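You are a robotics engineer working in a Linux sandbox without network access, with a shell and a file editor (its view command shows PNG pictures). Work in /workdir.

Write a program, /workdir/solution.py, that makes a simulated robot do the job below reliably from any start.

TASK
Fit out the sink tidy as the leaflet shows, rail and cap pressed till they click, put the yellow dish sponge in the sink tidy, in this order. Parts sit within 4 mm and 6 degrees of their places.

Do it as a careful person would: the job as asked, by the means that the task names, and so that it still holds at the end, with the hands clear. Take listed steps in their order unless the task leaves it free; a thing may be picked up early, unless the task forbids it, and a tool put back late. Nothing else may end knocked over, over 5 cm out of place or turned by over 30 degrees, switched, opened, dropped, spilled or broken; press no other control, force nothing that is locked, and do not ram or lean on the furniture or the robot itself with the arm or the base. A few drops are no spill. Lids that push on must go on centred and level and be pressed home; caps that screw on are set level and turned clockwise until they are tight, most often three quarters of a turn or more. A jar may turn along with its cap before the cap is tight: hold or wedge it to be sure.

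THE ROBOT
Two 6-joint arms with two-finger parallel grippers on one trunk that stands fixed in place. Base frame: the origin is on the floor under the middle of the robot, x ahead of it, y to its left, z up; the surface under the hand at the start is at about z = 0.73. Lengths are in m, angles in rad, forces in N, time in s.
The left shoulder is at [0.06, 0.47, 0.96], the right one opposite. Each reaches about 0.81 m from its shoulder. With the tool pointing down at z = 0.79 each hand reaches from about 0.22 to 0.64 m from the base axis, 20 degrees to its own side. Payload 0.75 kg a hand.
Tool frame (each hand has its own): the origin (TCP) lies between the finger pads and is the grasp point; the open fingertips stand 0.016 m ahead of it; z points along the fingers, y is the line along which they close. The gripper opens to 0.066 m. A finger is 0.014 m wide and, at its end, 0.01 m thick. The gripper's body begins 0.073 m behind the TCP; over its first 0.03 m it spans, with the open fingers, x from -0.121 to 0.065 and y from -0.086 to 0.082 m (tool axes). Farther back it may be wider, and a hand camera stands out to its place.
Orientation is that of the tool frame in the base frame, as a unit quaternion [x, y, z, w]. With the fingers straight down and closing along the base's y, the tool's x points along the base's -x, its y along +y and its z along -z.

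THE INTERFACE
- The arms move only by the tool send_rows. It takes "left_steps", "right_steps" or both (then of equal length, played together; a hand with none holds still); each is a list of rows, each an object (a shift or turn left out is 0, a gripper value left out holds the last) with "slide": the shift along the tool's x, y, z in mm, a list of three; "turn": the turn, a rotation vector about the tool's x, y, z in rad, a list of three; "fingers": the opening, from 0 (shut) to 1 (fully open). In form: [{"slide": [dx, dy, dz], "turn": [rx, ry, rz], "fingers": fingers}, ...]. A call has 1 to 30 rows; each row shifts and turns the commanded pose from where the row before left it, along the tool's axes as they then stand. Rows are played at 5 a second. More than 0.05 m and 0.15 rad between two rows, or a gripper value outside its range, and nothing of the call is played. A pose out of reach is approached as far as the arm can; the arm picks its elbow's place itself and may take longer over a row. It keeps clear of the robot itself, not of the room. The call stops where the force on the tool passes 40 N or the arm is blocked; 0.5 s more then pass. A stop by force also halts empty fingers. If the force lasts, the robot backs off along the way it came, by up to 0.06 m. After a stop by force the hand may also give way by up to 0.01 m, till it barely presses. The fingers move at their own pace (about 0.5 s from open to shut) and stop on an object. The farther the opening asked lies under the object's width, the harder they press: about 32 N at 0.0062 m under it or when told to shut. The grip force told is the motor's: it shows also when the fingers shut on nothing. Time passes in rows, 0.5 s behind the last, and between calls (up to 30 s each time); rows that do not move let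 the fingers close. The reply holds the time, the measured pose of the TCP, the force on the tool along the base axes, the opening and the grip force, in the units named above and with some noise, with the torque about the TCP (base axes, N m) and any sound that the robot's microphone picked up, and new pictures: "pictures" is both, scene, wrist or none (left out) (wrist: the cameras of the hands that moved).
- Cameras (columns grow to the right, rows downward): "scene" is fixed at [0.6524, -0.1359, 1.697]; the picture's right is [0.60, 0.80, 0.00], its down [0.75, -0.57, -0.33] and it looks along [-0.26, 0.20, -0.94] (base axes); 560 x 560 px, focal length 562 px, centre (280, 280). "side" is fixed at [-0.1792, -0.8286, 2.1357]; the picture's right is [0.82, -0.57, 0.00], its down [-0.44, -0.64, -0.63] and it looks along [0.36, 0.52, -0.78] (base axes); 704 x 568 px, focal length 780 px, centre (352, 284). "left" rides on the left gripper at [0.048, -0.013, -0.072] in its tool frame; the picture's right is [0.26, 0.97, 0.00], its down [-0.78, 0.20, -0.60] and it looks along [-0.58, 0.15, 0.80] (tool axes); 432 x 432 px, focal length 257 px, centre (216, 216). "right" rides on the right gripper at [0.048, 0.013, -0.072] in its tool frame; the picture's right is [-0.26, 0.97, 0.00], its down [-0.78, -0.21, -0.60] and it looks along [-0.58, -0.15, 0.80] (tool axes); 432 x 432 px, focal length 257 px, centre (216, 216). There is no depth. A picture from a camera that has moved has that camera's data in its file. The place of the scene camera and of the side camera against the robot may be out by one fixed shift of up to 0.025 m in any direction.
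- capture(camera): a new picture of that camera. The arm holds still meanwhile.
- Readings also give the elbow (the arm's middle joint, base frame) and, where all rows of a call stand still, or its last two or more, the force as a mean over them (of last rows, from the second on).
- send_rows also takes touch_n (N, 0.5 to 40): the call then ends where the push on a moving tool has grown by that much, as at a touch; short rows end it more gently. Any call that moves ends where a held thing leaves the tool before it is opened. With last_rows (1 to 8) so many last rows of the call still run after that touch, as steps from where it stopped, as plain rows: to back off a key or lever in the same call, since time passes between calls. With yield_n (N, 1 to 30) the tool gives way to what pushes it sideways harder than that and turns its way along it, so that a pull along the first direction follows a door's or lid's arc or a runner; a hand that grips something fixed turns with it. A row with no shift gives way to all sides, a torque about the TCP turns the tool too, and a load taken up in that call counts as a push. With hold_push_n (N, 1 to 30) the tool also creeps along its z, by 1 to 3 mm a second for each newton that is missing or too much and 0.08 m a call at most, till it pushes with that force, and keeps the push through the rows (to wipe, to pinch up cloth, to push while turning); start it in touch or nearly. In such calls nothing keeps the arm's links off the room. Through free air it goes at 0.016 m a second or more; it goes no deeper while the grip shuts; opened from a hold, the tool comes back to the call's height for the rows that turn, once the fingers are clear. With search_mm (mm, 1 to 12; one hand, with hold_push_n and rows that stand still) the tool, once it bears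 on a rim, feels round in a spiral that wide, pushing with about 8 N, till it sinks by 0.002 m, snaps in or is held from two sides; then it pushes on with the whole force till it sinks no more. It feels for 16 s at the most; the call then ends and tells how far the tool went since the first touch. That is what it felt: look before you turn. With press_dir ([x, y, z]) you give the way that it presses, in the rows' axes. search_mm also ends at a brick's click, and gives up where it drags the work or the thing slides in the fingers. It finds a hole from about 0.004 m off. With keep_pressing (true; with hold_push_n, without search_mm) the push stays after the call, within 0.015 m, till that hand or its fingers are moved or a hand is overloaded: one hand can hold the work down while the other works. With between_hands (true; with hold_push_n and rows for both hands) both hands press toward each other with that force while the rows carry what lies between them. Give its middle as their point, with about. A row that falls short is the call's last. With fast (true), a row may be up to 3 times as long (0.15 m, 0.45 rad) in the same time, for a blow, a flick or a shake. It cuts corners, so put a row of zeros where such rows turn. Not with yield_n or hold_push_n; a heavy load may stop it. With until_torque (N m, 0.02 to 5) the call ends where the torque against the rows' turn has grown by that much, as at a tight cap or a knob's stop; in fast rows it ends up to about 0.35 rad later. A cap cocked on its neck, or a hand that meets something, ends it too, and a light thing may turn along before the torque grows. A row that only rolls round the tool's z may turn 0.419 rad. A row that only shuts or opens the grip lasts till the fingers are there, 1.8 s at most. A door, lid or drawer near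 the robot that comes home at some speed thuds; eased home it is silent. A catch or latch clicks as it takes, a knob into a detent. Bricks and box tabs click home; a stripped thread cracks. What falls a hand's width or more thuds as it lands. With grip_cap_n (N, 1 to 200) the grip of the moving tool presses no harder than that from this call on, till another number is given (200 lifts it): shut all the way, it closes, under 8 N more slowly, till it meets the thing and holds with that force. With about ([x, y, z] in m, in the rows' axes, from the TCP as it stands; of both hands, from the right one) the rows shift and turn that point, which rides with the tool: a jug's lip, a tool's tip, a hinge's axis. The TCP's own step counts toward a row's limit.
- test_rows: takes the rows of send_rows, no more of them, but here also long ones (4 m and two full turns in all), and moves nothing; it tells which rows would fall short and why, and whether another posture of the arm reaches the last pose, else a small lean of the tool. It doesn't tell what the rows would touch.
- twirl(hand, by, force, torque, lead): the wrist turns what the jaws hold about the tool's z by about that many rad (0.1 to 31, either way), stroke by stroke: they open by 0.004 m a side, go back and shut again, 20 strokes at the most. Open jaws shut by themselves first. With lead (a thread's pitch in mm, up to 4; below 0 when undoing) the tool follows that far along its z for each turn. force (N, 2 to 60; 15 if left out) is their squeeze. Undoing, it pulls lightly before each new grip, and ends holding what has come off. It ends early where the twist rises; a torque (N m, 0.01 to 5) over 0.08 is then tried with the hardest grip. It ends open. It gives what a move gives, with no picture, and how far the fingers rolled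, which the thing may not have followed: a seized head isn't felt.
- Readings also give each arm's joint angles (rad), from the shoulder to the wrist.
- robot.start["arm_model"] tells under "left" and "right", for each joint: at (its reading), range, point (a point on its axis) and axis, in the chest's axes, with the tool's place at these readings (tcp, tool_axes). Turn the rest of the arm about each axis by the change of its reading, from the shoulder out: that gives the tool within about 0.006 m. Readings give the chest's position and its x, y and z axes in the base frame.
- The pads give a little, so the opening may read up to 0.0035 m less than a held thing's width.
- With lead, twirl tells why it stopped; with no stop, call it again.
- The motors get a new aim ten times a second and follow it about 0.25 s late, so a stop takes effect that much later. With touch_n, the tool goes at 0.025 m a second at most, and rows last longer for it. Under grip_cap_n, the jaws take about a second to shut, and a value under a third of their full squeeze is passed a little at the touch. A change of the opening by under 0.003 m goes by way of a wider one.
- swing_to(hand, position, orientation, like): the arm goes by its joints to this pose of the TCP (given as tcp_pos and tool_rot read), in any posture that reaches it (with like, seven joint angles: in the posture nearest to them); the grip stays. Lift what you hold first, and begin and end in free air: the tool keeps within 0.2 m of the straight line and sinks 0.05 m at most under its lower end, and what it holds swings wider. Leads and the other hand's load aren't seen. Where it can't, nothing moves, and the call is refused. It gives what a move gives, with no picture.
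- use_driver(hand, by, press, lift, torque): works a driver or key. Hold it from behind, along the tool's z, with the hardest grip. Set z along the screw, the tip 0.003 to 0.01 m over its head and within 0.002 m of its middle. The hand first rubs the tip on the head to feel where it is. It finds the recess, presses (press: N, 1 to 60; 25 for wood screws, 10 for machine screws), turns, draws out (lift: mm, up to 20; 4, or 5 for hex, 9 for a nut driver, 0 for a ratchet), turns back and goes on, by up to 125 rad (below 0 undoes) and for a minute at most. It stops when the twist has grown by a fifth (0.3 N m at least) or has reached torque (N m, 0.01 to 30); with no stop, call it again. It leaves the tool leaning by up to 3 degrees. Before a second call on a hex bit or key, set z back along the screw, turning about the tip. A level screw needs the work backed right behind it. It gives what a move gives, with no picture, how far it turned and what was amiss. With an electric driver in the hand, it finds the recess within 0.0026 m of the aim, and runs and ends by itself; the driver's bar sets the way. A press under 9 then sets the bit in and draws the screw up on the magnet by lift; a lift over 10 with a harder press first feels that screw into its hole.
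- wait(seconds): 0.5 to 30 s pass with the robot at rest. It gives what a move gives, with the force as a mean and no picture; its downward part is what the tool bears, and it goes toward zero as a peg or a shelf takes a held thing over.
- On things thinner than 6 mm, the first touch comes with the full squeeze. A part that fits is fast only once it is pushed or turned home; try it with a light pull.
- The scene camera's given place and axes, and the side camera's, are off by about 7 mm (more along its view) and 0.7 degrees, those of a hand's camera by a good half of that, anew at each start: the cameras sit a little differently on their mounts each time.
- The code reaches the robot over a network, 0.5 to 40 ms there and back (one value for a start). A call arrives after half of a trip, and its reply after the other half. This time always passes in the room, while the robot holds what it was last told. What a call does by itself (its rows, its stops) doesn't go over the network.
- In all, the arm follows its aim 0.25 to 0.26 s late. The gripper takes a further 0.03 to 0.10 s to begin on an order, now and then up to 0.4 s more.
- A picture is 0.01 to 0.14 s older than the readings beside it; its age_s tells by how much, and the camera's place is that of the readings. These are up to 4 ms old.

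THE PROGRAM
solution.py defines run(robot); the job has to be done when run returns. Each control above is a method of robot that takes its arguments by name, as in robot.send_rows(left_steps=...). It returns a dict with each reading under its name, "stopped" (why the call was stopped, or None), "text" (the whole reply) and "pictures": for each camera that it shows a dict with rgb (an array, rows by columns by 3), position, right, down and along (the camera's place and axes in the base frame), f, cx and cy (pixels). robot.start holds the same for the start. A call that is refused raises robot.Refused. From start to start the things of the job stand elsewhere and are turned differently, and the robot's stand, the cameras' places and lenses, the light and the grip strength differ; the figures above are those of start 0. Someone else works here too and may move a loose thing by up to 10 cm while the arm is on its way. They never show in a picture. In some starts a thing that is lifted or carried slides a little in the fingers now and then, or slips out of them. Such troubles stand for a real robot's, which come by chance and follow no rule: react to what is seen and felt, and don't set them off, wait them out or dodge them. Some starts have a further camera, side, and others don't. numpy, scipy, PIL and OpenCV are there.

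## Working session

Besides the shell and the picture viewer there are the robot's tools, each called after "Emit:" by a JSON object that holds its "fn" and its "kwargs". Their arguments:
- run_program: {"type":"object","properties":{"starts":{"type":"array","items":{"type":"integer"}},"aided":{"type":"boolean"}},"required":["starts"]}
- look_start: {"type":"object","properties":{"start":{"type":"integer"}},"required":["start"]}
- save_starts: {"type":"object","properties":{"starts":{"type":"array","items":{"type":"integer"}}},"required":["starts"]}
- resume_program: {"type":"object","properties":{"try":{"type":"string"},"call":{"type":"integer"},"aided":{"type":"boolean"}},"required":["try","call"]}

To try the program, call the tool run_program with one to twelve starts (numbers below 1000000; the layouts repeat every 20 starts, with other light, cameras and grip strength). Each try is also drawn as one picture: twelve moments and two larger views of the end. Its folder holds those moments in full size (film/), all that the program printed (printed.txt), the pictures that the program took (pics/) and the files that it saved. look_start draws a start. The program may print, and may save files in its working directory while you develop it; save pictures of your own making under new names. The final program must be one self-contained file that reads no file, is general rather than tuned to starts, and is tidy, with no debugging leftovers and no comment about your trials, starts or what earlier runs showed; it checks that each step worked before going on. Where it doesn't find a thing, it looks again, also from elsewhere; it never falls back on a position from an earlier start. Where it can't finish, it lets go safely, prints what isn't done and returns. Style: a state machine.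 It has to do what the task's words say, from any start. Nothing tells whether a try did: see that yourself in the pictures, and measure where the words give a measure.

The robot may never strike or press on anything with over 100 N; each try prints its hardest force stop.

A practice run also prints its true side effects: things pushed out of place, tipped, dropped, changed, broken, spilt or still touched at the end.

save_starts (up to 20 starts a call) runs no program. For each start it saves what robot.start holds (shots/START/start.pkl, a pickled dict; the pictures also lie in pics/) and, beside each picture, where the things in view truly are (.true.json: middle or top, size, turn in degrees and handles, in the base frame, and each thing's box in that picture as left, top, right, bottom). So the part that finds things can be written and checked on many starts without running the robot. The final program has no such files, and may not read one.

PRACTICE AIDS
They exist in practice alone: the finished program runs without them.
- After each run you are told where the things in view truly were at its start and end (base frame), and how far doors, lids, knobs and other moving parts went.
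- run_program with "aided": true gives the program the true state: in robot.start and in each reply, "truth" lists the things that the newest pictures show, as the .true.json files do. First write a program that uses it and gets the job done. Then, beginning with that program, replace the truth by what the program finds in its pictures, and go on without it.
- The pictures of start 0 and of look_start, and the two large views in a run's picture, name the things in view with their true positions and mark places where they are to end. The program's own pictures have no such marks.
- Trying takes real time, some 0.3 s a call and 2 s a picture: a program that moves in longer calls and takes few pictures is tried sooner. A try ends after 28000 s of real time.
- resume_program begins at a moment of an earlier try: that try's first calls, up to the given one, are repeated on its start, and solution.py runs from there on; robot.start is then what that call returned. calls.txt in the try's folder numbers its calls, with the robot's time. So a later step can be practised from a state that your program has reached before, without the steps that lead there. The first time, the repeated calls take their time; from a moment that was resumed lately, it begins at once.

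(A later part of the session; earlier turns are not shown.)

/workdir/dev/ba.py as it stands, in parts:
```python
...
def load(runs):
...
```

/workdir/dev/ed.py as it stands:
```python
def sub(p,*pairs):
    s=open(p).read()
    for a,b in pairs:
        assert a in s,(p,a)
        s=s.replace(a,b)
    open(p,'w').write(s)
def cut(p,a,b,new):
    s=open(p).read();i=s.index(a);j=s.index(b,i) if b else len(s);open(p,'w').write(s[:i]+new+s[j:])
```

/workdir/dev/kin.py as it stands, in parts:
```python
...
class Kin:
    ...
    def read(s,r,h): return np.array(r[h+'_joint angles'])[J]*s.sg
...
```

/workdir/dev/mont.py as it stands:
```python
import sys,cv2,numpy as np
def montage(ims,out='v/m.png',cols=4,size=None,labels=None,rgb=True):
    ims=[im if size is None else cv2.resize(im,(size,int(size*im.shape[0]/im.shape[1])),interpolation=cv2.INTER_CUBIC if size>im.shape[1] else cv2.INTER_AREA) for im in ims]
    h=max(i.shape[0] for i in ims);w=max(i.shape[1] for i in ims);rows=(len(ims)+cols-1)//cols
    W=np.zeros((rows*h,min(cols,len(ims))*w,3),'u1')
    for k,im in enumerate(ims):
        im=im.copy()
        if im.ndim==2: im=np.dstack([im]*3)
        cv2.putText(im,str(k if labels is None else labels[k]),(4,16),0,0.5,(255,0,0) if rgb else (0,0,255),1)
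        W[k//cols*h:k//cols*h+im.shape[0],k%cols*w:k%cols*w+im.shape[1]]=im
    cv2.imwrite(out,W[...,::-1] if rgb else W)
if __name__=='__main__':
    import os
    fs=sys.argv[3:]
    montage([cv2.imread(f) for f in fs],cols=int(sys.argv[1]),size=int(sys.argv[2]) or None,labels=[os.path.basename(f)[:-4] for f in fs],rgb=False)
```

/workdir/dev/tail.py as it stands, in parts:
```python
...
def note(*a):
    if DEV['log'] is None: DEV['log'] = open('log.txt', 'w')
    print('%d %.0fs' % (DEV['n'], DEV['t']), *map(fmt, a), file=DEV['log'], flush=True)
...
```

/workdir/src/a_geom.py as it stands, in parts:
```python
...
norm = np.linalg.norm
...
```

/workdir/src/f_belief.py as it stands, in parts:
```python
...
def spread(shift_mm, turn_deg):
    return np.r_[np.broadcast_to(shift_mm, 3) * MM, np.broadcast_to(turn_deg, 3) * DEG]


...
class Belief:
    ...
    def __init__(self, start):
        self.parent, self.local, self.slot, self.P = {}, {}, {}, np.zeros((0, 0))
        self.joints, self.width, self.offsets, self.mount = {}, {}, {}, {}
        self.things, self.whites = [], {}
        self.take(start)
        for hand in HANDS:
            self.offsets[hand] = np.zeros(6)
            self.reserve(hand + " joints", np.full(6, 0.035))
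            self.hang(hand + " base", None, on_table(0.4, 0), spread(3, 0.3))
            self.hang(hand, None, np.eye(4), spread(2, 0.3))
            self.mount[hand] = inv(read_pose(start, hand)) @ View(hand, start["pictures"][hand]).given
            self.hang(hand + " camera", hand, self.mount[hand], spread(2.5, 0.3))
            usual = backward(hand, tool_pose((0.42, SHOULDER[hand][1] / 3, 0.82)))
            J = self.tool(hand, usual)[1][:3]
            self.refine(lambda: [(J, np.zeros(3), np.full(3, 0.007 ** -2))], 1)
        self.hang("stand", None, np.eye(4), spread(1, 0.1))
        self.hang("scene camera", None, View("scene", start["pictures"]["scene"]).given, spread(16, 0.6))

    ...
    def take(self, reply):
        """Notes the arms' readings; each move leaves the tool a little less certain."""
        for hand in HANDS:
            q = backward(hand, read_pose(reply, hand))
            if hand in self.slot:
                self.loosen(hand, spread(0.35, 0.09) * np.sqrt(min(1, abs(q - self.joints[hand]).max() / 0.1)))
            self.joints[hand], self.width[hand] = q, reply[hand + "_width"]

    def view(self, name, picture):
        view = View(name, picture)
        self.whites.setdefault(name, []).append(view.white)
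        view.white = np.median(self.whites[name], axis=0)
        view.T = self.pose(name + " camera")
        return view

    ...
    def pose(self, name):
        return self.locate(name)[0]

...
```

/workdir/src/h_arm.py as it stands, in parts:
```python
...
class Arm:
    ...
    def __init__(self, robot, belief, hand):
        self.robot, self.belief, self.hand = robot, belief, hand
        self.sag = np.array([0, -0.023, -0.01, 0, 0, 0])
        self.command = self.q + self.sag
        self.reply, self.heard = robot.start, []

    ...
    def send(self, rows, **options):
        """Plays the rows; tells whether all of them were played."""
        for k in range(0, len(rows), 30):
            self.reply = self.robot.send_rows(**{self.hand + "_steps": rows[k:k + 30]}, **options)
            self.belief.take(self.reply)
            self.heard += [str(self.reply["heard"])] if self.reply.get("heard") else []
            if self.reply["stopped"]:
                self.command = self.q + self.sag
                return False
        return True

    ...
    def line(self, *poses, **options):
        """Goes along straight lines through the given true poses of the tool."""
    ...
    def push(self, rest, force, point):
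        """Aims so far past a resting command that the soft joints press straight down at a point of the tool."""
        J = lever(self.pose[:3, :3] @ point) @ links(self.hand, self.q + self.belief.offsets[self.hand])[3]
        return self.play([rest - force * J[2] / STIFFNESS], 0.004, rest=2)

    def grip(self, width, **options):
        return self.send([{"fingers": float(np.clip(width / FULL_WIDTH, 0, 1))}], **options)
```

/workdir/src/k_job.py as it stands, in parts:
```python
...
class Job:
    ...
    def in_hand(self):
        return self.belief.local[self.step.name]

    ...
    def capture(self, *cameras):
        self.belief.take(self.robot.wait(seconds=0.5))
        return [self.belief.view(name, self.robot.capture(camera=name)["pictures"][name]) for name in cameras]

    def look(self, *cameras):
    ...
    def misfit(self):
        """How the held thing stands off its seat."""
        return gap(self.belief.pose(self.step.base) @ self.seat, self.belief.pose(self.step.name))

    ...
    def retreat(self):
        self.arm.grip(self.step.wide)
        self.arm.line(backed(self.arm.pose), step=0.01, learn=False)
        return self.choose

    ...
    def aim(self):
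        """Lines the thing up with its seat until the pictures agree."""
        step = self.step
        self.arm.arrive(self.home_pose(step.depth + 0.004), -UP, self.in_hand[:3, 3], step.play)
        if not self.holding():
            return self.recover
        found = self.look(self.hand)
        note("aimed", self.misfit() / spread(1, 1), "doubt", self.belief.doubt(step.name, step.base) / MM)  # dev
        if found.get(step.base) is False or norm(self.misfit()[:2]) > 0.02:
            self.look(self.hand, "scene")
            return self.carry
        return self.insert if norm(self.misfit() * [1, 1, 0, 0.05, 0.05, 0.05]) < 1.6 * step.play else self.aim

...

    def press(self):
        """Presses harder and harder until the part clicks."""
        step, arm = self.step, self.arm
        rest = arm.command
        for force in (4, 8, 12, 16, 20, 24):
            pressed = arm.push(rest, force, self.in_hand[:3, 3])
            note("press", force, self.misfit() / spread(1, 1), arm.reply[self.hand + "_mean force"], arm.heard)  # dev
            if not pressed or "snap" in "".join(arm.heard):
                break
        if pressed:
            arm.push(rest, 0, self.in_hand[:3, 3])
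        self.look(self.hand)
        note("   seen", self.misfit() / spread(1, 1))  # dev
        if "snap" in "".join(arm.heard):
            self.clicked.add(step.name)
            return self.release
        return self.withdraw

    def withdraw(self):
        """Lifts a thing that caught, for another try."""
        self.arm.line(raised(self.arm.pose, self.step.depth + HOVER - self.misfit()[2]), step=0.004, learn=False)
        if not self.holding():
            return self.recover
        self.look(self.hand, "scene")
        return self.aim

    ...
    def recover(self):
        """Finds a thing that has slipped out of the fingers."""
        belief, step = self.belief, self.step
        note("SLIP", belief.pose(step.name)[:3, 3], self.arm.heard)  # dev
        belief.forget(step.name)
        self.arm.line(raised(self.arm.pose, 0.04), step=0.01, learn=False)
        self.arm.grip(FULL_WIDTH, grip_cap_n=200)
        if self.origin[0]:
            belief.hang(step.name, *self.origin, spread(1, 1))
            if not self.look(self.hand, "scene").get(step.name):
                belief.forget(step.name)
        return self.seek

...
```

View /workdir/runs/018_start5/film.png

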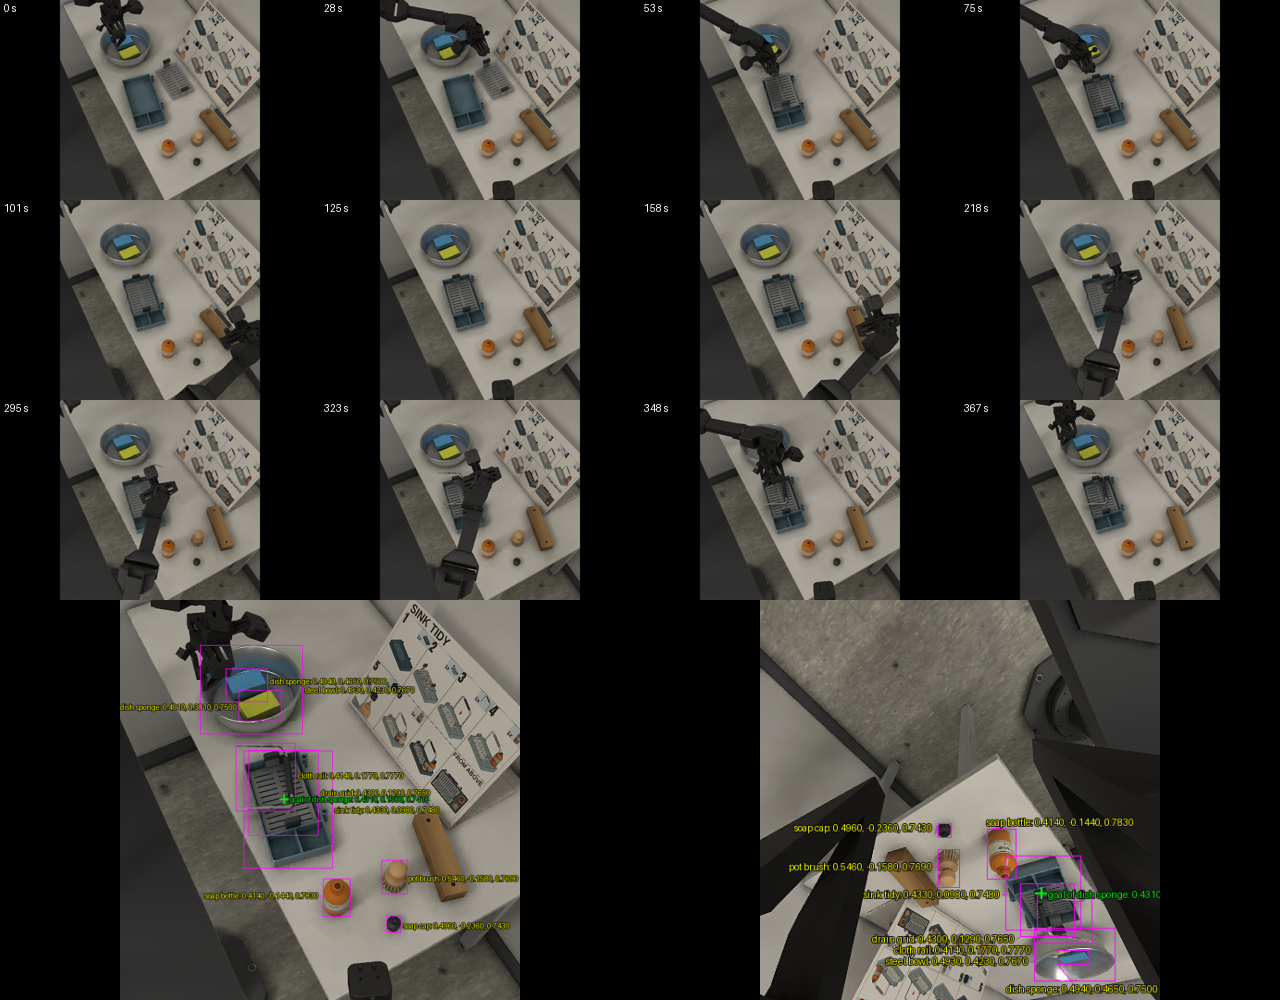

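```bash
cd /workdir && cat > dev/c2.py <<'E'
# c2.py run a b : raw calls
import sys,pickle,glob,numpy as np
np.set_printoptions(precision=3,suppress=True,linewidth=200)
C=pickle.load(open(glob.glob('/workdir/runs/%s*'%sys.argv[1])[0]+'/calls.pkl','rb'))
for n in range(int(sys.argv[2]),int(sys.argv[3])+1):
    k,kw,r=C[n-1]
    hand=[h for h in('left','right') if h+'_steps' in kw]
    if not hand: print(n,k,kw if k!='capture' else kw['camera'],r.get('heard',''));continue
    h=hand[0];rows=kw[h+'_steps']
    print(n,'t=%.1f'%r['time_s'],h,len(rows),'rows',[round(float(np.linalg.norm(x.get('slide',[0]))),1) for x in rows] if len(sys.argv)>4 else '','tcp',np.array(r[h+'_tcp_pos']),'F',r[h+'_wrist_force'],'w',r[h+'_width'],r[h+'_gripper_force'],r.get('heard',''),(r['stopped'] or '')[:50])
E
./py dev/c2.py 018_start5 64 70 r; ./py dev/c2.py 018_start5 97 101 r;./py dev/c2.py 018_start2 25 30 r; ./py dev/c2.py 018_start6 28 35 r; ./py dev/c2.py 016_start3 50 70 r; ls runs/018_start5 | grep -v look; ls runs/018_start5/pics | head -50 | tr '\n' ' '
```

```text
64 t=104.4 right 10 rows [3.8, 3.8, 3.8, 3.8, 3.8, 3.8, 3.8, 3.8, 3.8, 0.0] tcp [ 0.654 -0.192  0.853] F [-15.1, -4.2, 1.6] w 0.0338 0.0  
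65 wait {'seconds': 0.5} 
66 capture right 
67 t=107.0 right 1 rows [0.0] tcp [ 0.655 -0.191  0.854] F [-10.4, -2.9, 1.6] w 0.0138 33.3  
68 t=110.1 right 13 rows [5.9, 5.9, 5.9, 6.3, 6.3, 6.3, 6.3, 6.3, 6.3, 6.3, 6.3, 0.0, 0.0] tcp [ 0.653 -0.19   0.901] F [2.9, 0.3, 0.6] w 0.0 25.8  stopped in row 13 (right hand): the held thing lef
69 t=112.5 right 9 rows [5.7, 5.7, 6.7, 6.7, 6.7, 6.7, 6.7, 6.7, 0.0] tcp [ 0.653 -0.191  0.936] F [0.4, -0.1, -5.2] w 0.0 26.1  
70 t=113.6 right 1 rows [0.0] tcp [ 0.653 -0.191  0.939] F [9.4, 2.3, -2.8] w 0.0659 0.1  
97 t=151.1 right 10 rows [3.9, 3.9, 3.9, 3.9, 3.9, 3.9, 3.9, 3.9, 3.9, 0.0] tcp [ 0.655 -0.19   0.853] F [-12.3, -5.3, 1.7] w 0.0337 0.2  
98 wait {'seconds': 0.5} 
99 capture right 
100 t=153.5 right 1 rows [0.0] tcp [ 0.655 -0.19   0.853] F [-7.4, -1.2, 1.4] w 0.0141 32.8  
101 t=156.7 right 13 rows [5.8, 5.8, 5.8, 6.3, 6.3, 6.3, 6.3, 6.3, 6.3, 6.3, 6.3, 0.0, 0.0] tcp [ 0.655 -0.189  0.898] F [0.4, -1.0, -5.1] w 0.0141 33.3  
25 t=42.0 left 10 rows [3.9, 3.9, 3.9, 3.9, 3.9, 3.9, 3.9, 3.9, 3.9, 0.0] tcp [0.522 0.173 0.784] F [-9.5, 6.6, 2.3] w 0.0318 0.1  
26 wait {'seconds': 0.5} 
27 capture left 
28 t=44.5 left 1 rows [0.0] tcp [0.523 0.173 0.784] F [-8.9, 6.3, 1.9] w 0.0116 24.2  
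29 t=47.8 left 12 rows [7.4, 7.4, 6.3, 6.3, 6.3, 6.3, 6.3, 6.3, 6.3, 6.3, 0.0, 0.0] tcp [0.523 0.176 0.834] F [-1.9, 0.3, -0.4] w 0.0 18.8  stopped in row 12 (left hand): the held thing left
30 t=50.1 left 9 rows [5.2, 5.2, 6.7, 6.7, 6.7, 6.7, 6.7, 6.7, 0.0] tcp [0.522 0.176 0.871] F [0.9, -0.8, -4.7] w 0.0 18.8  
28 t=46.8 right 1 rows [0.0] tcp [ 0.585 -0.123  0.782] F [-5.3, -4.5, 3.4] w 0.0118 32.5  
29 t=49.7 right 12 rows [7.6, 7.6, 6.2, 6.2, 7.2, 7.2, 6.3, 6.3, 6.3, 6.3, 0.0, 0.0] tcp [ 0.582 -0.125  0.825] F [-0.5, -1.0, -7.5] w 0.0118 32.8  
30 wait {'seconds': 0.5} 
31 capture right 
32 capture scene 
33 t=55.4 right 16 rows [0.8, 17.6, 17.6, 6.7, 24.8, 24.8, 24.8, 24.8, 24.8, 24.8, 24.8, 13.4, 13.9, 13.9, 0.0, 0.0] tcp [ 0.501 -0.105  0.873] F [-6.6, -8.0, -0.1] w 0.0 25.9  stopped in row 10 (right hand): the held thing lef
34 t=57.8 right 9 rows [5.3, 5.3, 6.7, 6.7, 6.7, 6.7, 6.7, 6.7, 0.0] tcp [ 0.505 -0.106  0.907] F [-1.3, 0.1, -5.5] w 0.0 25.6  
35 t=58.9 right 1 rows [0.0] tcp [ 0.506 -0.106  0.909] F [-2.9, -2.5, -4.0] w 0.0663 0.0  
50 capture right 
51 t=85.6 left 18 rows [5.7, 0.0, 5.0, 39.1, 39.1, 39.1, 39.1, 39.1, 39.1, 39.1, 39.1, 39.1, 39.1, 39.1, 39.1, 3.9, 0.0, 0.0] tcp [0.279 0.448 1.055] F [3.7, -2.0, 3.3] w 0.0659 0.1  
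52 t=89.4 right 16 rows [3.4, 0.0, 4.3, 39.8, 39.8, 39.8, 39.8, 39.8, 38.2, 35.2, 32.6, 30.3, 28.3, 3.6, 0.0, 0.0] tcp [ 0.28  -0.448  1.051] F [1.1, 2.2, 0.1] w 0.0317 0.1  
53 capture scene 
54 t=90.5 right 1 rows [0.0] tcp [ 0.28  -0.448  1.051] F [1.0, 1.6, -0.4] w 0.0343 0.0  
55 t=96.5 right 27 rows [2.0, 0.0, 3.9, 19.5, 19.6, 19.6, 19.7, 19.7, 19.8, 19.8, 19.9, 19.9, 19.9, 19.9, 19.9, 20.0, 20.0, 20.0, 20.0, 20.0, 20.0, 20.0, 19.9, 5.5, 0.0, 0.0, 0.0] tcp [ 0.595 -0.297  0.913] F [2.3, 0.4, 0.1] w 0.0343 0.1  
56 capture right 
57 capture scene 
58 t=98.1 right 1 rows [9.0] tcp [ 0.598 -0.297  0.918] F [-12.0, -3.1, -2.4] w 0.0343 0.0  
59 t=100.0 right 7 rows [3.7, 3.7, 3.7, 3.7, 3.7, 3.7, 3.7] tcp [ 0.596 -0.291  0.904] F [1.8, -0.1, 2.8] w 0.0343 0.2  
60 t=102.3 right 9 rows [1.4, 1.4, 1.4, 1.4, 1.4, 1.4, 1.4, 1.4, 0.0] tcp [ 0.595 -0.288  0.892] F [2.6, -0.1, 2.2] w 0.0343 0.1  
61 capture right 
62 t=103.6 right 2 rows [12.8, 12.8] tcp [ 0.595 -0.289  0.897] F [-1.6, -0.4, -3.0] w 0.0343 0.0  
63 t=105.6 right 7 rows [3.8, 3.8, 3.8, 3.8, 3.8, 3.8, 3.8] tcp [ 0.594 -0.286  0.892] F [2.9, 0.3, 2.6] w 0.0343 0.1  
64 t=108.0 right 9 rows [1.4, 1.4, 1.4, 1.4, 1.4, 1.4, 1.4, 1.4, 0.0] tcp [ 0.594 -0.282  0.881] F [1.8, 0.6, 3.0] w 0.0343 0.1  
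65 capture right 
66 t=111.4 right 10 rows [3.7, 3.7, 3.7, 3.7, 3.7, 3.7, 3.7, 3.7, 3.7, 0.0] tcp [ 0.593 -0.274  0.849] F [-0.1, -0.6, 3.5] w 0.0343 0.0  
67 capture right 
68 t=112.9 right 1 rows [0.0] tcp [ 0.593 -0.274  0.849] F [3.5, 0.5, 3.3] w 0.0137 26.8  
69 t=116.0 right 13 rows [6.8, 6.8, 6.8, 6.3, 6.3, 6.3, 6.3, 6.3, 6.3, 6.3, 6.3, 0.0, 0.0] tcp [ 0.592 -0.274  0.897] F [-11.1, -3.9, -1.2] w 0.0001 18.6  stopped in row 13 (right hand): the held thing lef
70 capture right 
calls.pkl
calls.txt
film
film.png
log.txt
pics
printed.txt
solution.py
000_left.json 000_left.png 000_right.json 000_right.png 000_scene.json 000_scene.png 000_side.json 000_side.png 004_left.json 004_left.png 005_right.json 005_right.png 008_scene.json 008_scene.png 009_left.json 009_left.png 010_right.json 010_right.png 013_scene.json 013_scene.png 018_left.json 018_left.png 019_scene.json 019_scene.png 025_left.json 025_left.png 029_left.json 029_left.png 034_left.json 034_left.png 035_scene.json 035_scene.png 039_left.json 039_left.png 040_scene.json 040_scene.png 046_left.json 046_left.png 051_left.json 051_left.png 056_left.json 056_left.png 057_scene.json 057_scene.png 061_scene.json 061_scene.png 066_right.json 066_right.png 067_scene.json 067_scene.png 
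```

```bash
cd /workdir && cat dev/lib.py dev/p1.py && ./py - <<'E'
import pickle
C=pickle.load(open('/workdir/runs/018_start5/calls.pkl','rb'))
for n in (141,142,143): print(C[n-1][0],[k for k in C[n-1][2] if not k.startswith(('left','right'))])
print(C[142][2]['text'][:600])
E
```

```text
import sys,pickle,json,glob,os,time
sys.path.insert(0,'/workdir/dev')
for f in sorted(glob.glob('/workdir/src/*.py')): exec(compile(open(f).read(),f,'exec'))
from mont import montage
np.set_printoptions(precision=2,suppress=True,linewidth=200)
def truth(s):
    T={};sp={}
    for f in glob.glob(f'/workdir/shots/{s%20}/pics/*.true.json'):
        for t in json.load(open(f))['things']:
            if 'centre' in t and 'yaw' in t: T[t['name']]=on_table(*t['centre'][:2],t['yaw']*DEG)
            if 'corners' in t:
                c=np.array(t['corners']);d=max([c[1]-c[0],c[2]-c[1]],key=norm);sp[t['centre'][1]]=on_table(*t['centre'][:2],np.arctan2(d[1],d[0]))@shift(0,0,.004)
    R=dict(tidy=T['sink tidy']@shift(0,-.008,0),grid=T['drain grid'],bottle=T['soap bottle'],cap=T['soap cap'],brush=T['pot brush'],rail=T['cloth rail']@shift(0,0,.008),block=T['cloth rail'],sponge=sp[min(sp)])

    if 'steel bowl' in T: R['bowl']=T['steel bowl']
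    if 'leaflet' in T: R['leaflet']=T['leaflet']@pose(rz(np.pi/2))@shift(-.0965,0,0)
    return R
def shot(s): return pickle.load(open(f'/workdir/shots/{s}/start.pkl','rb'))
def wire(im,v,shape,T,z,col=(0,255,0)):
    P=v.project(apply(T,shape.points));d=v.depth(apply(T,shape.points))
    for a,b in shape.edges:
        if min(d[a],d[b])>.02: cv2.line(im,tuple(np.int32((P[a]+.5)*z)),tuple(np.int32((P[b]+.5)*z)),col,1,cv2.LINE_AA)
def draw(v,z=2,gam=.7):
    im=cv2.resize(np.uint8(255*(v.rgb/255.)**gam),None,fx=z,fy=z,interpolation=cv2.INTER_CUBIC)
    for o in getattr(v,'outlines',{}).values():
        for p,q,w in zip(o.pixel,o.target,o.quality):
            P=lambda p:tuple(np.int32(((p+.5)*z-.5)*8))
            if w>0: cv2.line(im,P(p),P(q),(255,255,0),1,cv2.LINE_AA,3)
            cv2.circle(im,P(p),7,(0,255,0) if w>0 else (255,0,0),-1,cv2.LINE_AA,3)
    return im
def parked(s):
    log=pickle.load(open('/workdir/runs/%s_start%d/log.pkl'%('011' if s<10 else '012',s),'rb'))
    return log[0],log[3],{c:p for r in log[4:] for c,p in r['pictures'].items()}
def crop(v,T,shape,size=420,pad=1.25,gam=.8):
    c=v.project(apply(T,shape.middle));r=max(12,shape.radius*v.f/v.depth(apply(T,shape.middle))*pad);z=size/(2*r)
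    M=np.array([[z,0,size/2-z*c[0]],[0,z,size/2-z*c[1]]])
    im=cv2.warpAffine(np.uint8(255*np.clip(v.rgb/v.white*.75,0,1)**gam),M,(size,size),flags=cv2.INTER_CUBIC)
    P=lambda p:tuple(np.int32(np.clip(M@np.r_[p,1],-1e4,1e4)*8))
    for o in getattr(v,'outlines',{}).values():
        for p,q,w,d in zip(o.pixel,o.target,o.quality,o.offset):
            if w>0: cv2.line(im,P(p),P(q),(255,255,0),1,cv2.LINE_AA,3)
            cv2.circle(im,P(p),12,(255,0,0) if w==0 else (0,255,0) if abs(d)<1.2 else (255,255,0),-1,cv2.LINE_AA,3)
    return im
def note(*a): print(*a)
def rundir(r): return sorted(glob.glob('/workdir/runs/%s*'%r))[0]
def load_look(r,k,when='after'):
    d=pickle.load(open(rundir(r)+'/look%03d.pkl'%k,'rb'));B=Belief.__new__(Belief);B.restore(d[when]);V=[]
    for x in d['views']:
        v=View.__new__(View);vars(v).update(x);V.append(v)
        if when=='before': v.T=B.pose(v.name+' camera')
    return B,V,d
def outlines(B,v,names=None,reach=2.5):
    sc=B.scene(v);v.outlines={}
    for k in names or [n for n in B.things if n not in('stand','leaflet')]:
        o=Outline(v,list(sc.values()),list(sc).index(k))
        if len(o.pixel)>5: v.outlines[k]=o.match(v,reach)
def zoom(v,p,r,size=400,gam=.8,dots=True):
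    class S: middle=np.zeros(3);radius=r
    if not dots:
        keep=getattr(v,'outlines',{});v.outlines={};im=crop(v,shift(p),S,size,1,gam);v.outlines=keep;return im
    return crop(v,shift(p),S,size,1,gam)
exec(open("/workdir/dev/lib.py").read())
def note(*a): pass
from multiprocessing import Pool
def one(s):
    st,rep,pics=parked(s);B=Belief(st);B.take(rep);tr=truth(s);t=time.time()
    discover(B,[B.view('scene',pics['scene'])],'leaflet')
    if 'bowl' not in tr: tr['bowl']=on_table(*(tr['sponge'][:2,3]+[0,.042]))
    for n,T in tr.items():
        if n!='leaflet': B.hang(n,None,T,spread(.5,.3))
    out=[];ground=ConvexHull(np.vstack([apply(B.pose(n),SHAPES[n].points[SHAPES[n].points[:,2]<.005])[:,:2] for n in B.things if n!='stand'])).equations
    for step in STEPS:
      for k in range(2):
        mv,h,G=plan_move(B,step,ground)
        if h is None: out.append(step.name+' NONE');mv=step
        else:
            room=Room(B,h,without=[step.name]);c,T=plan_place(room,mv,G);P=B.pose(step.name)@G
            pit=np.arcsin(-G[2,0])/DEG;rol=np.arcsin(G[2,1])/DEG;q=B.joints_for(h,P)
            if c>.6 or strain(q)>.6 or mv is not step or k or abs(pit)>25: out.append('%s%s %s p%.0f%s %.1f/%.0f+%.1f/%.0f'%(step.name[:3],'' if mv is step else '->%s'%T[:2,3],h[0],pit,' r%.0f'%rol if abs(rol)>1 else '',strain(q),1e3*room.clearance(q,step.wide),c,1e3*room.clearance(B.joints_for(h,T),step.loose)))
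        B.hang(step.name,mv.base,mv.seats[0][1],spread(.5,.3))
        if mv is step: break
    print(s,'%.0fs'%(time.time()-t),' | '.join(out),flush=True)
Pool(2).map(one,list(map(int,sys.argv[1:] or range(20))),1)
send_rows ['stopped', 'text', 'time_s', 'chest position', 'chest axes', 'truth']
wait ['stopped', 'text', 'time_s', 'chest position', 'chest axes', 'heard', 'truth']
capture ['stopped', 'text', 'taken', 'truth']
taken
```

```bash
cd /workdir && python3 - <<'E'
exec(open('dev/ed.py').read())
sub('src/f_belief.py',("self.things, self.whites = [], {}","self.things, self.whites, self.heard = [], {}, \"\""),
('''        """Notes the arms' readings; each move leaves the tool a little less certain."""
''','''        """Notes sounds and the arms' readings; each move leaves the tool a little less certain."""
        self.listen(reply)
'''),
('''    def view(self, name, picture):''','''    def listen(self, reply):
        self.heard += str(reply.get("heard") or "")
        return reply

    def view(self, name, picture):'''))
sub('src/h_arm.py',("""            self.heard += [str(self.reply["heard"])] if self.reply.get("heard") else []
""",""),("self.reply, self.heard = robot.start, []","self.reply = robot.start"))
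sub('src/k_job.py',("""self.robot.capture(camera=name)["pictures"][name]) for name in cameras]""","""self.belief.listen(self.robot.capture(camera=name))["pictures"][name]) for name in cameras]"""),
("""        step = self.step
        self.arm.heard = []
""","""        step, self.belief.heard = self.step, ""
"""),
("note(\"SLIP\", belief.pose(step.name)[:3, 3], self.arm.heard)","note(\"SLIP\", step.name, belief.pose(step.name)[:3, 3])"),
("        self.arm.grip(self.step.wide)\n        self.arm.line(backed","        self.arm.grip(self.step.wide, grip_cap_n=200)\n        self.arm.line(backed"))
cut('src/k_job.py','    def press(self)','    def withdraw','''    def press(self):
        """Presses harder and harder until the part clicks."""
        step, arm, belief = self.step, self.arm, self.belief
        rest, pressed = arm.command, True
        for force in (4, 8, 12, 16, 20):
            if "snap" in belief.heard or not pressed or norm(self.misfit()[:2]) > 0.006:
                break
            pressed = arm.push(rest, force, self.in_hand[:3, 3])
            note("press", force, self.misfit() / spread(1, 1), arm.reply[self.hand + "_mean force"], belief.heard)  # dev
        if pressed:
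            arm.push(rest, 0, self.in_hand[:3, 3])
        self.look(self.hand)
        note("   seen", self.misfit() / spread(1, 1))  # dev
        if "snap" in belief.heard:
            self.clicked.add(step.name)
            return self.release
        return self.withdraw

''')
E
./build dev; for s in 1 2 3 4; do grep -E "press|heard|sink|seen" runs/018_start$s/log.txt | cut -c1-110 | head -32 | tail -27 | grep -v STATE; echo; done
```

```text
1603 lines
56 96s sink 22.00 [-0.9 0.7 21.6 -0.1 0.1 0.0]
57 100s sink -1.00 [0.5 0.3 2.0 -0.4 -0.4 -0.1]
59 101s    seen [-0.6 0.5 0.6 -0.2 -0.1 -0.3]
98 161s sink 20.50 [0.0 0.1 21.6 0.1 -0.1 0.1]
99 166s TEXT heard snap
99 166s sink -1.00 [-0.4 -0.4 -0.6 0.1 -0.1 0.3]
101 167s    seen [-0.8 -0.5 -0.5 0.1 0.0 0.1]
102 169s press 4 [-0.4 -0.5 -0.5 0.1 -0.1 0.1] [2.99, 2.2, 9.64] ['snap']
105 171s    seen [-0.9 -0.6 -0.3 -0.0 -0.0 0.1]
142 230s sink 22.00 [-0.6 0.9 22.1 0.0 -0.0 0.2]
143 235s sink -1.00 [1.6 1.2 0.3 -0.0 -0.2 0.0]
145 236s    seen [1.4 1.4 0.0 -0.1 -0.2 -0.1]
188 306s sink 0.50 [0.1 -0.4 1.0 -0.0 0.4 -0.2]
189 308s sink -1.00 [0.5 0.0 0.7 0.1 0.1 -0.2]
191 308s    seen [0.1 0.2 0.8 -0.1 0.1 -0.0]
192 311s TEXT heard snap
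192 311s press 4 [-0.1 -0.2 -0.2 -0.1 0.1 0.1] [3.28, 0.87, 11.1] ['snap']
195 314s    seen [0.0 -0.0 -0.1 -0.1 -0.3 -0.1]
235 383s sink 22.00 [0.4 0.6 22.8 0.7 -0.5 0.1]
236 387s sink -1.00 [0.3 0.9 0.7 0.9 -0.5 0.4]
238 388s    seen [0.2 1.2 0.8 1.2 -0.3 0.1]
277 458s sink 15.00 [-1.1 -1.0 15.3 0.1 0.4 0.1]
278 462s sink -1.00 [-0.6 -1.7 -0.9 0.1 0.2 0.1]
280 463s    seen [-1.0 -1.9 -1.0 -0.1 0.3 -0.2]

66 104s sink 22.00 [0.8 0.3 21.9 0.3 -0.0 0.1]
67 108s sink -1.00 [1.1 -0.2 -0.0 0.3 0.1 0.1]
69 109s    seen [0.9 -0.0 0.2 0.3 0.1 0.1]
120 190s sink 20.50 [0.7 0.1 26.6 -0.1 -0.3 -0.5]
121 194s TEXT heard snap
121 194s sink -1.00 [-0.5 0.1 0.3 0.1 -0.1 -0.4]
123 196s    seen [-0.5 -1.3 0.4 -0.1 -0.1 -0.4]
124 198s press 4 [-0.6 -1.0 0.3 -0.1 -0.0 -0.4] [-4.76, -7.32, 9.58] ['snap']
127 200s    seen [-0.4 -1.6 0.4 -0.3 -0.2 -0.5]
169 268s sink 22.00 [-0.5 0.1 22.4 0.3 -0.3 -0.4]
170 272s sink -1.00 [-1.1 0.3 0.9 0.5 -0.3 -0.3]
172 273s    seen [-0.8 0.4 1.1 0.5 -0.3 -0.4]
220 348s sink 0.50 [-0.8 -0.1 1.2 -0.2 0.1 -0.4]
221 350s sink -1.00 [-0.4 -0.2 0.6 -0.3 -0.1 -0.4]
223 350s    seen [-0.6 0.2 0.6 -0.2 0.1 -0.4]
224 352s TEXT heard snap
224 352s press 4 [-1.1 0.7 -0.4 0.3 0.5 -0.8] [2.3, 2.81, 9.16] ['snap']
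227 355s    seen [-1.0 0.2 -0.5 -0.3 0.8 -0.9]
273 428s sink 22.00 [-0.8 0.4 22.3 0.2 0.1 -0.3]
274 432s sink -1.00 [-0.6 1.4 1.7 0.2 -0.1 0.2]
276 433s    seen [-0.3 1.2 1.3 0.2 -0.3 0.0]
312 502s sink 15.00 [-1.6 0.5 14.9 0.2 0.1 -0.0]
313 505s sink -1.00 [-1.7 0.2 0.3 0.2 0.1 0.0]
315 506s    seen [-1.4 0.3 -0.2 0.1 0.1 -0.0]

45 67s sink 22.00 [0.1 -1.1 22.1 0.2 -0.0 -0.1]
46 72s sink -1.00 [0.7 -1.1 1.0 0.2 -0.2 -0.1]
48 73s    seen [1.1 -1.3 0.6 0.4 -0.2 -0.1]
87 130s sink 20.50 [0.4 -0.0 21.0 -0.2 -0.0 -0.1]
88 134s sink -1.00 [0.7 -0.0 0.9 -0.1 -0.1 -0.0]
90 135s    seen [0.8 -0.1 0.8 -0.0 -0.2 -0.1]
91 137s TEXT heard snap
91 137s press 4 [-0.3 -0.6 -0.5 -0.1 0.1 0.0] [-0.52, 0.33, 9.24] ['snap']
94 139s    seen [-1.0 -0.4 -0.2 -0.1 0.1 -0.0]
136 201s sink 22.00 [-0.2 0.5 21.7 -0.0 0.2 -0.0]
137 205s sink -1.00 [0.8 0.4 -0.1 -0.1 0.1 -0.0]
139 206s    seen [0.6 0.5 0.3 -0.5 0.0 0.1]
181 273s sink 0.50 [0.3 -0.5 0.6 0.0 -0.4 -0.4]
182 274s sink -1.00 [0.2 -0.7 -0.3 0.0 -0.4 -0.4]
184 275s    seen [0.2 -0.6 -0.1 -0.0 -0.1 -0.4]
185 278s press 4 [-0.0 -0.8 -0.2 -0.0 -0.1 -0.4] [-3.4, -1.95, 8.71] []
186 279s TEXT heard snap
186 279s press 8 [-0.3 -0.1 -1.0 0.1 -0.1 -0.4] [-0.82, 0.03, 11.69] ['snap']
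189 282s    seen [-0.4 -0.3 -1.0 -0.1 0.1 -0.6]
235 360s sink 22.00 [1.7 -1.2 21.8 0.0 -0.5 -1.0]
236 365s sink -1.00 [3.5 -0.3 1.1 0.2 -0.8 -1.0]
238 366s    seen [3.0 -0.8 0.8 -0.1 -0.5 -0.9]
275 438s sink 15.00 [1.8 0.3 14.7 0.6 0.3 -0.1]
276 441s sink -1.00 [1.5 1.7 -3.3 1.0 0.4 -0.0]
278 442s    seen [1.7 1.8 -3.5 1.0 0.5 0.0]

42 69s sink 22.00 [0.6 -0.6 22.8 0.1 -0.4 0.2]
43 73s sink -1.00 [0.8 -1.2 1.0 -0.2 -0.5 0.3]
45 74s    seen [0.3 -0.9 1.1 -0.1 -0.3 0.1]
93 151s sink 20.50 [0.4 -0.3 19.7 -0.1 -0.4 -0.2]
94 154s sink -1.00 [-0.2 -0.1 1.2 -0.2 -0.2 -0.1]
96 155s    seen [-0.3 -0.7 1.0 -0.3 -0.3 -0.2]
97 158s TEXT heard snap
97 158s press 4 [1.1 -0.7 0.0 -0.2 -0.6 0.0] [2.55, 3.0, 7.04] ['snap']
100 160s    seen [1.0 -1.1 0.1 -0.3 -0.6 -0.1]
148 236s sink 22.00 [-0.6 -0.7 21.7 0.1 0.1 -0.2]
149 240s sink -1.00 [1.2 -1.3 0.5 -0.1 -0.3 0.0]
151 241s    seen [1.4 -1.4 0.4 -0.2 -0.4 -0.1]
200 324s sink 0.50 [-0.1 -0.1 1.2 -0.3 -0.8 -0.3]
201 326s sink -1.00 [0.1 0.1 0.7 -0.2 -0.9 -0.3]
203 326s    seen [-0.1 0.2 0.9 -0.3 -0.7 -0.7]
204 328s press 4 [0.0 0.5 0.4 -0.2 -0.7 -0.7] [0.65, 0.28, 9.65] []
205 330s TEXT heard snap
205 330s press 8 [0.2 0.1 -0.5 -0.2 -0.6 -0.6] [-1.36, -2.46, 12.95] ['snap']
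208 332s    seen [0.1 -0.2 -0.2 -0.4 -0.6 -0.6]
250 401s sink 22.00 [-0.8 -0.6 21.2 -0.1 -0.0 -0.4]
251 405s sink -1.00 [-0.0 1.2 0.3 0.1 0.1 -0.2]
253 406s    seen [-0.7 1.0 0.3 -0.4 0.1 -0.3]
290 478s sink 15.00 [-0.8 -0.5 16.3 -0.6 0.2 -0.3]
291 482s sink -1.00 [-1.1 -0.1 -0.4 -0.5 0.2 -0.4]
293 483s    seen [-0.2 -0.4 -0.7 -0.6 0.1 -0.5]
```

```bash
cd /workdir && python3 - <<'E'
exec(open('dev/ed.py').read())
sub('src/k_job.py',("""        rest, pressed = arm.command, True
""","""        rest = arm.command
"""),("""            if "snap" in belief.heard or not pressed or norm(self.misfit()[:2]) > 0.006:
                break
""",""),("""belief.heard)  # dev
        if pressed:""","""belief.heard)  # dev
            if "snap" in belief.heard or not pressed or norm(self.misfit()[:2]) > 0.006:
                break
        if pressed:"""))
E
./build dev
```

```text
1603 lines
```

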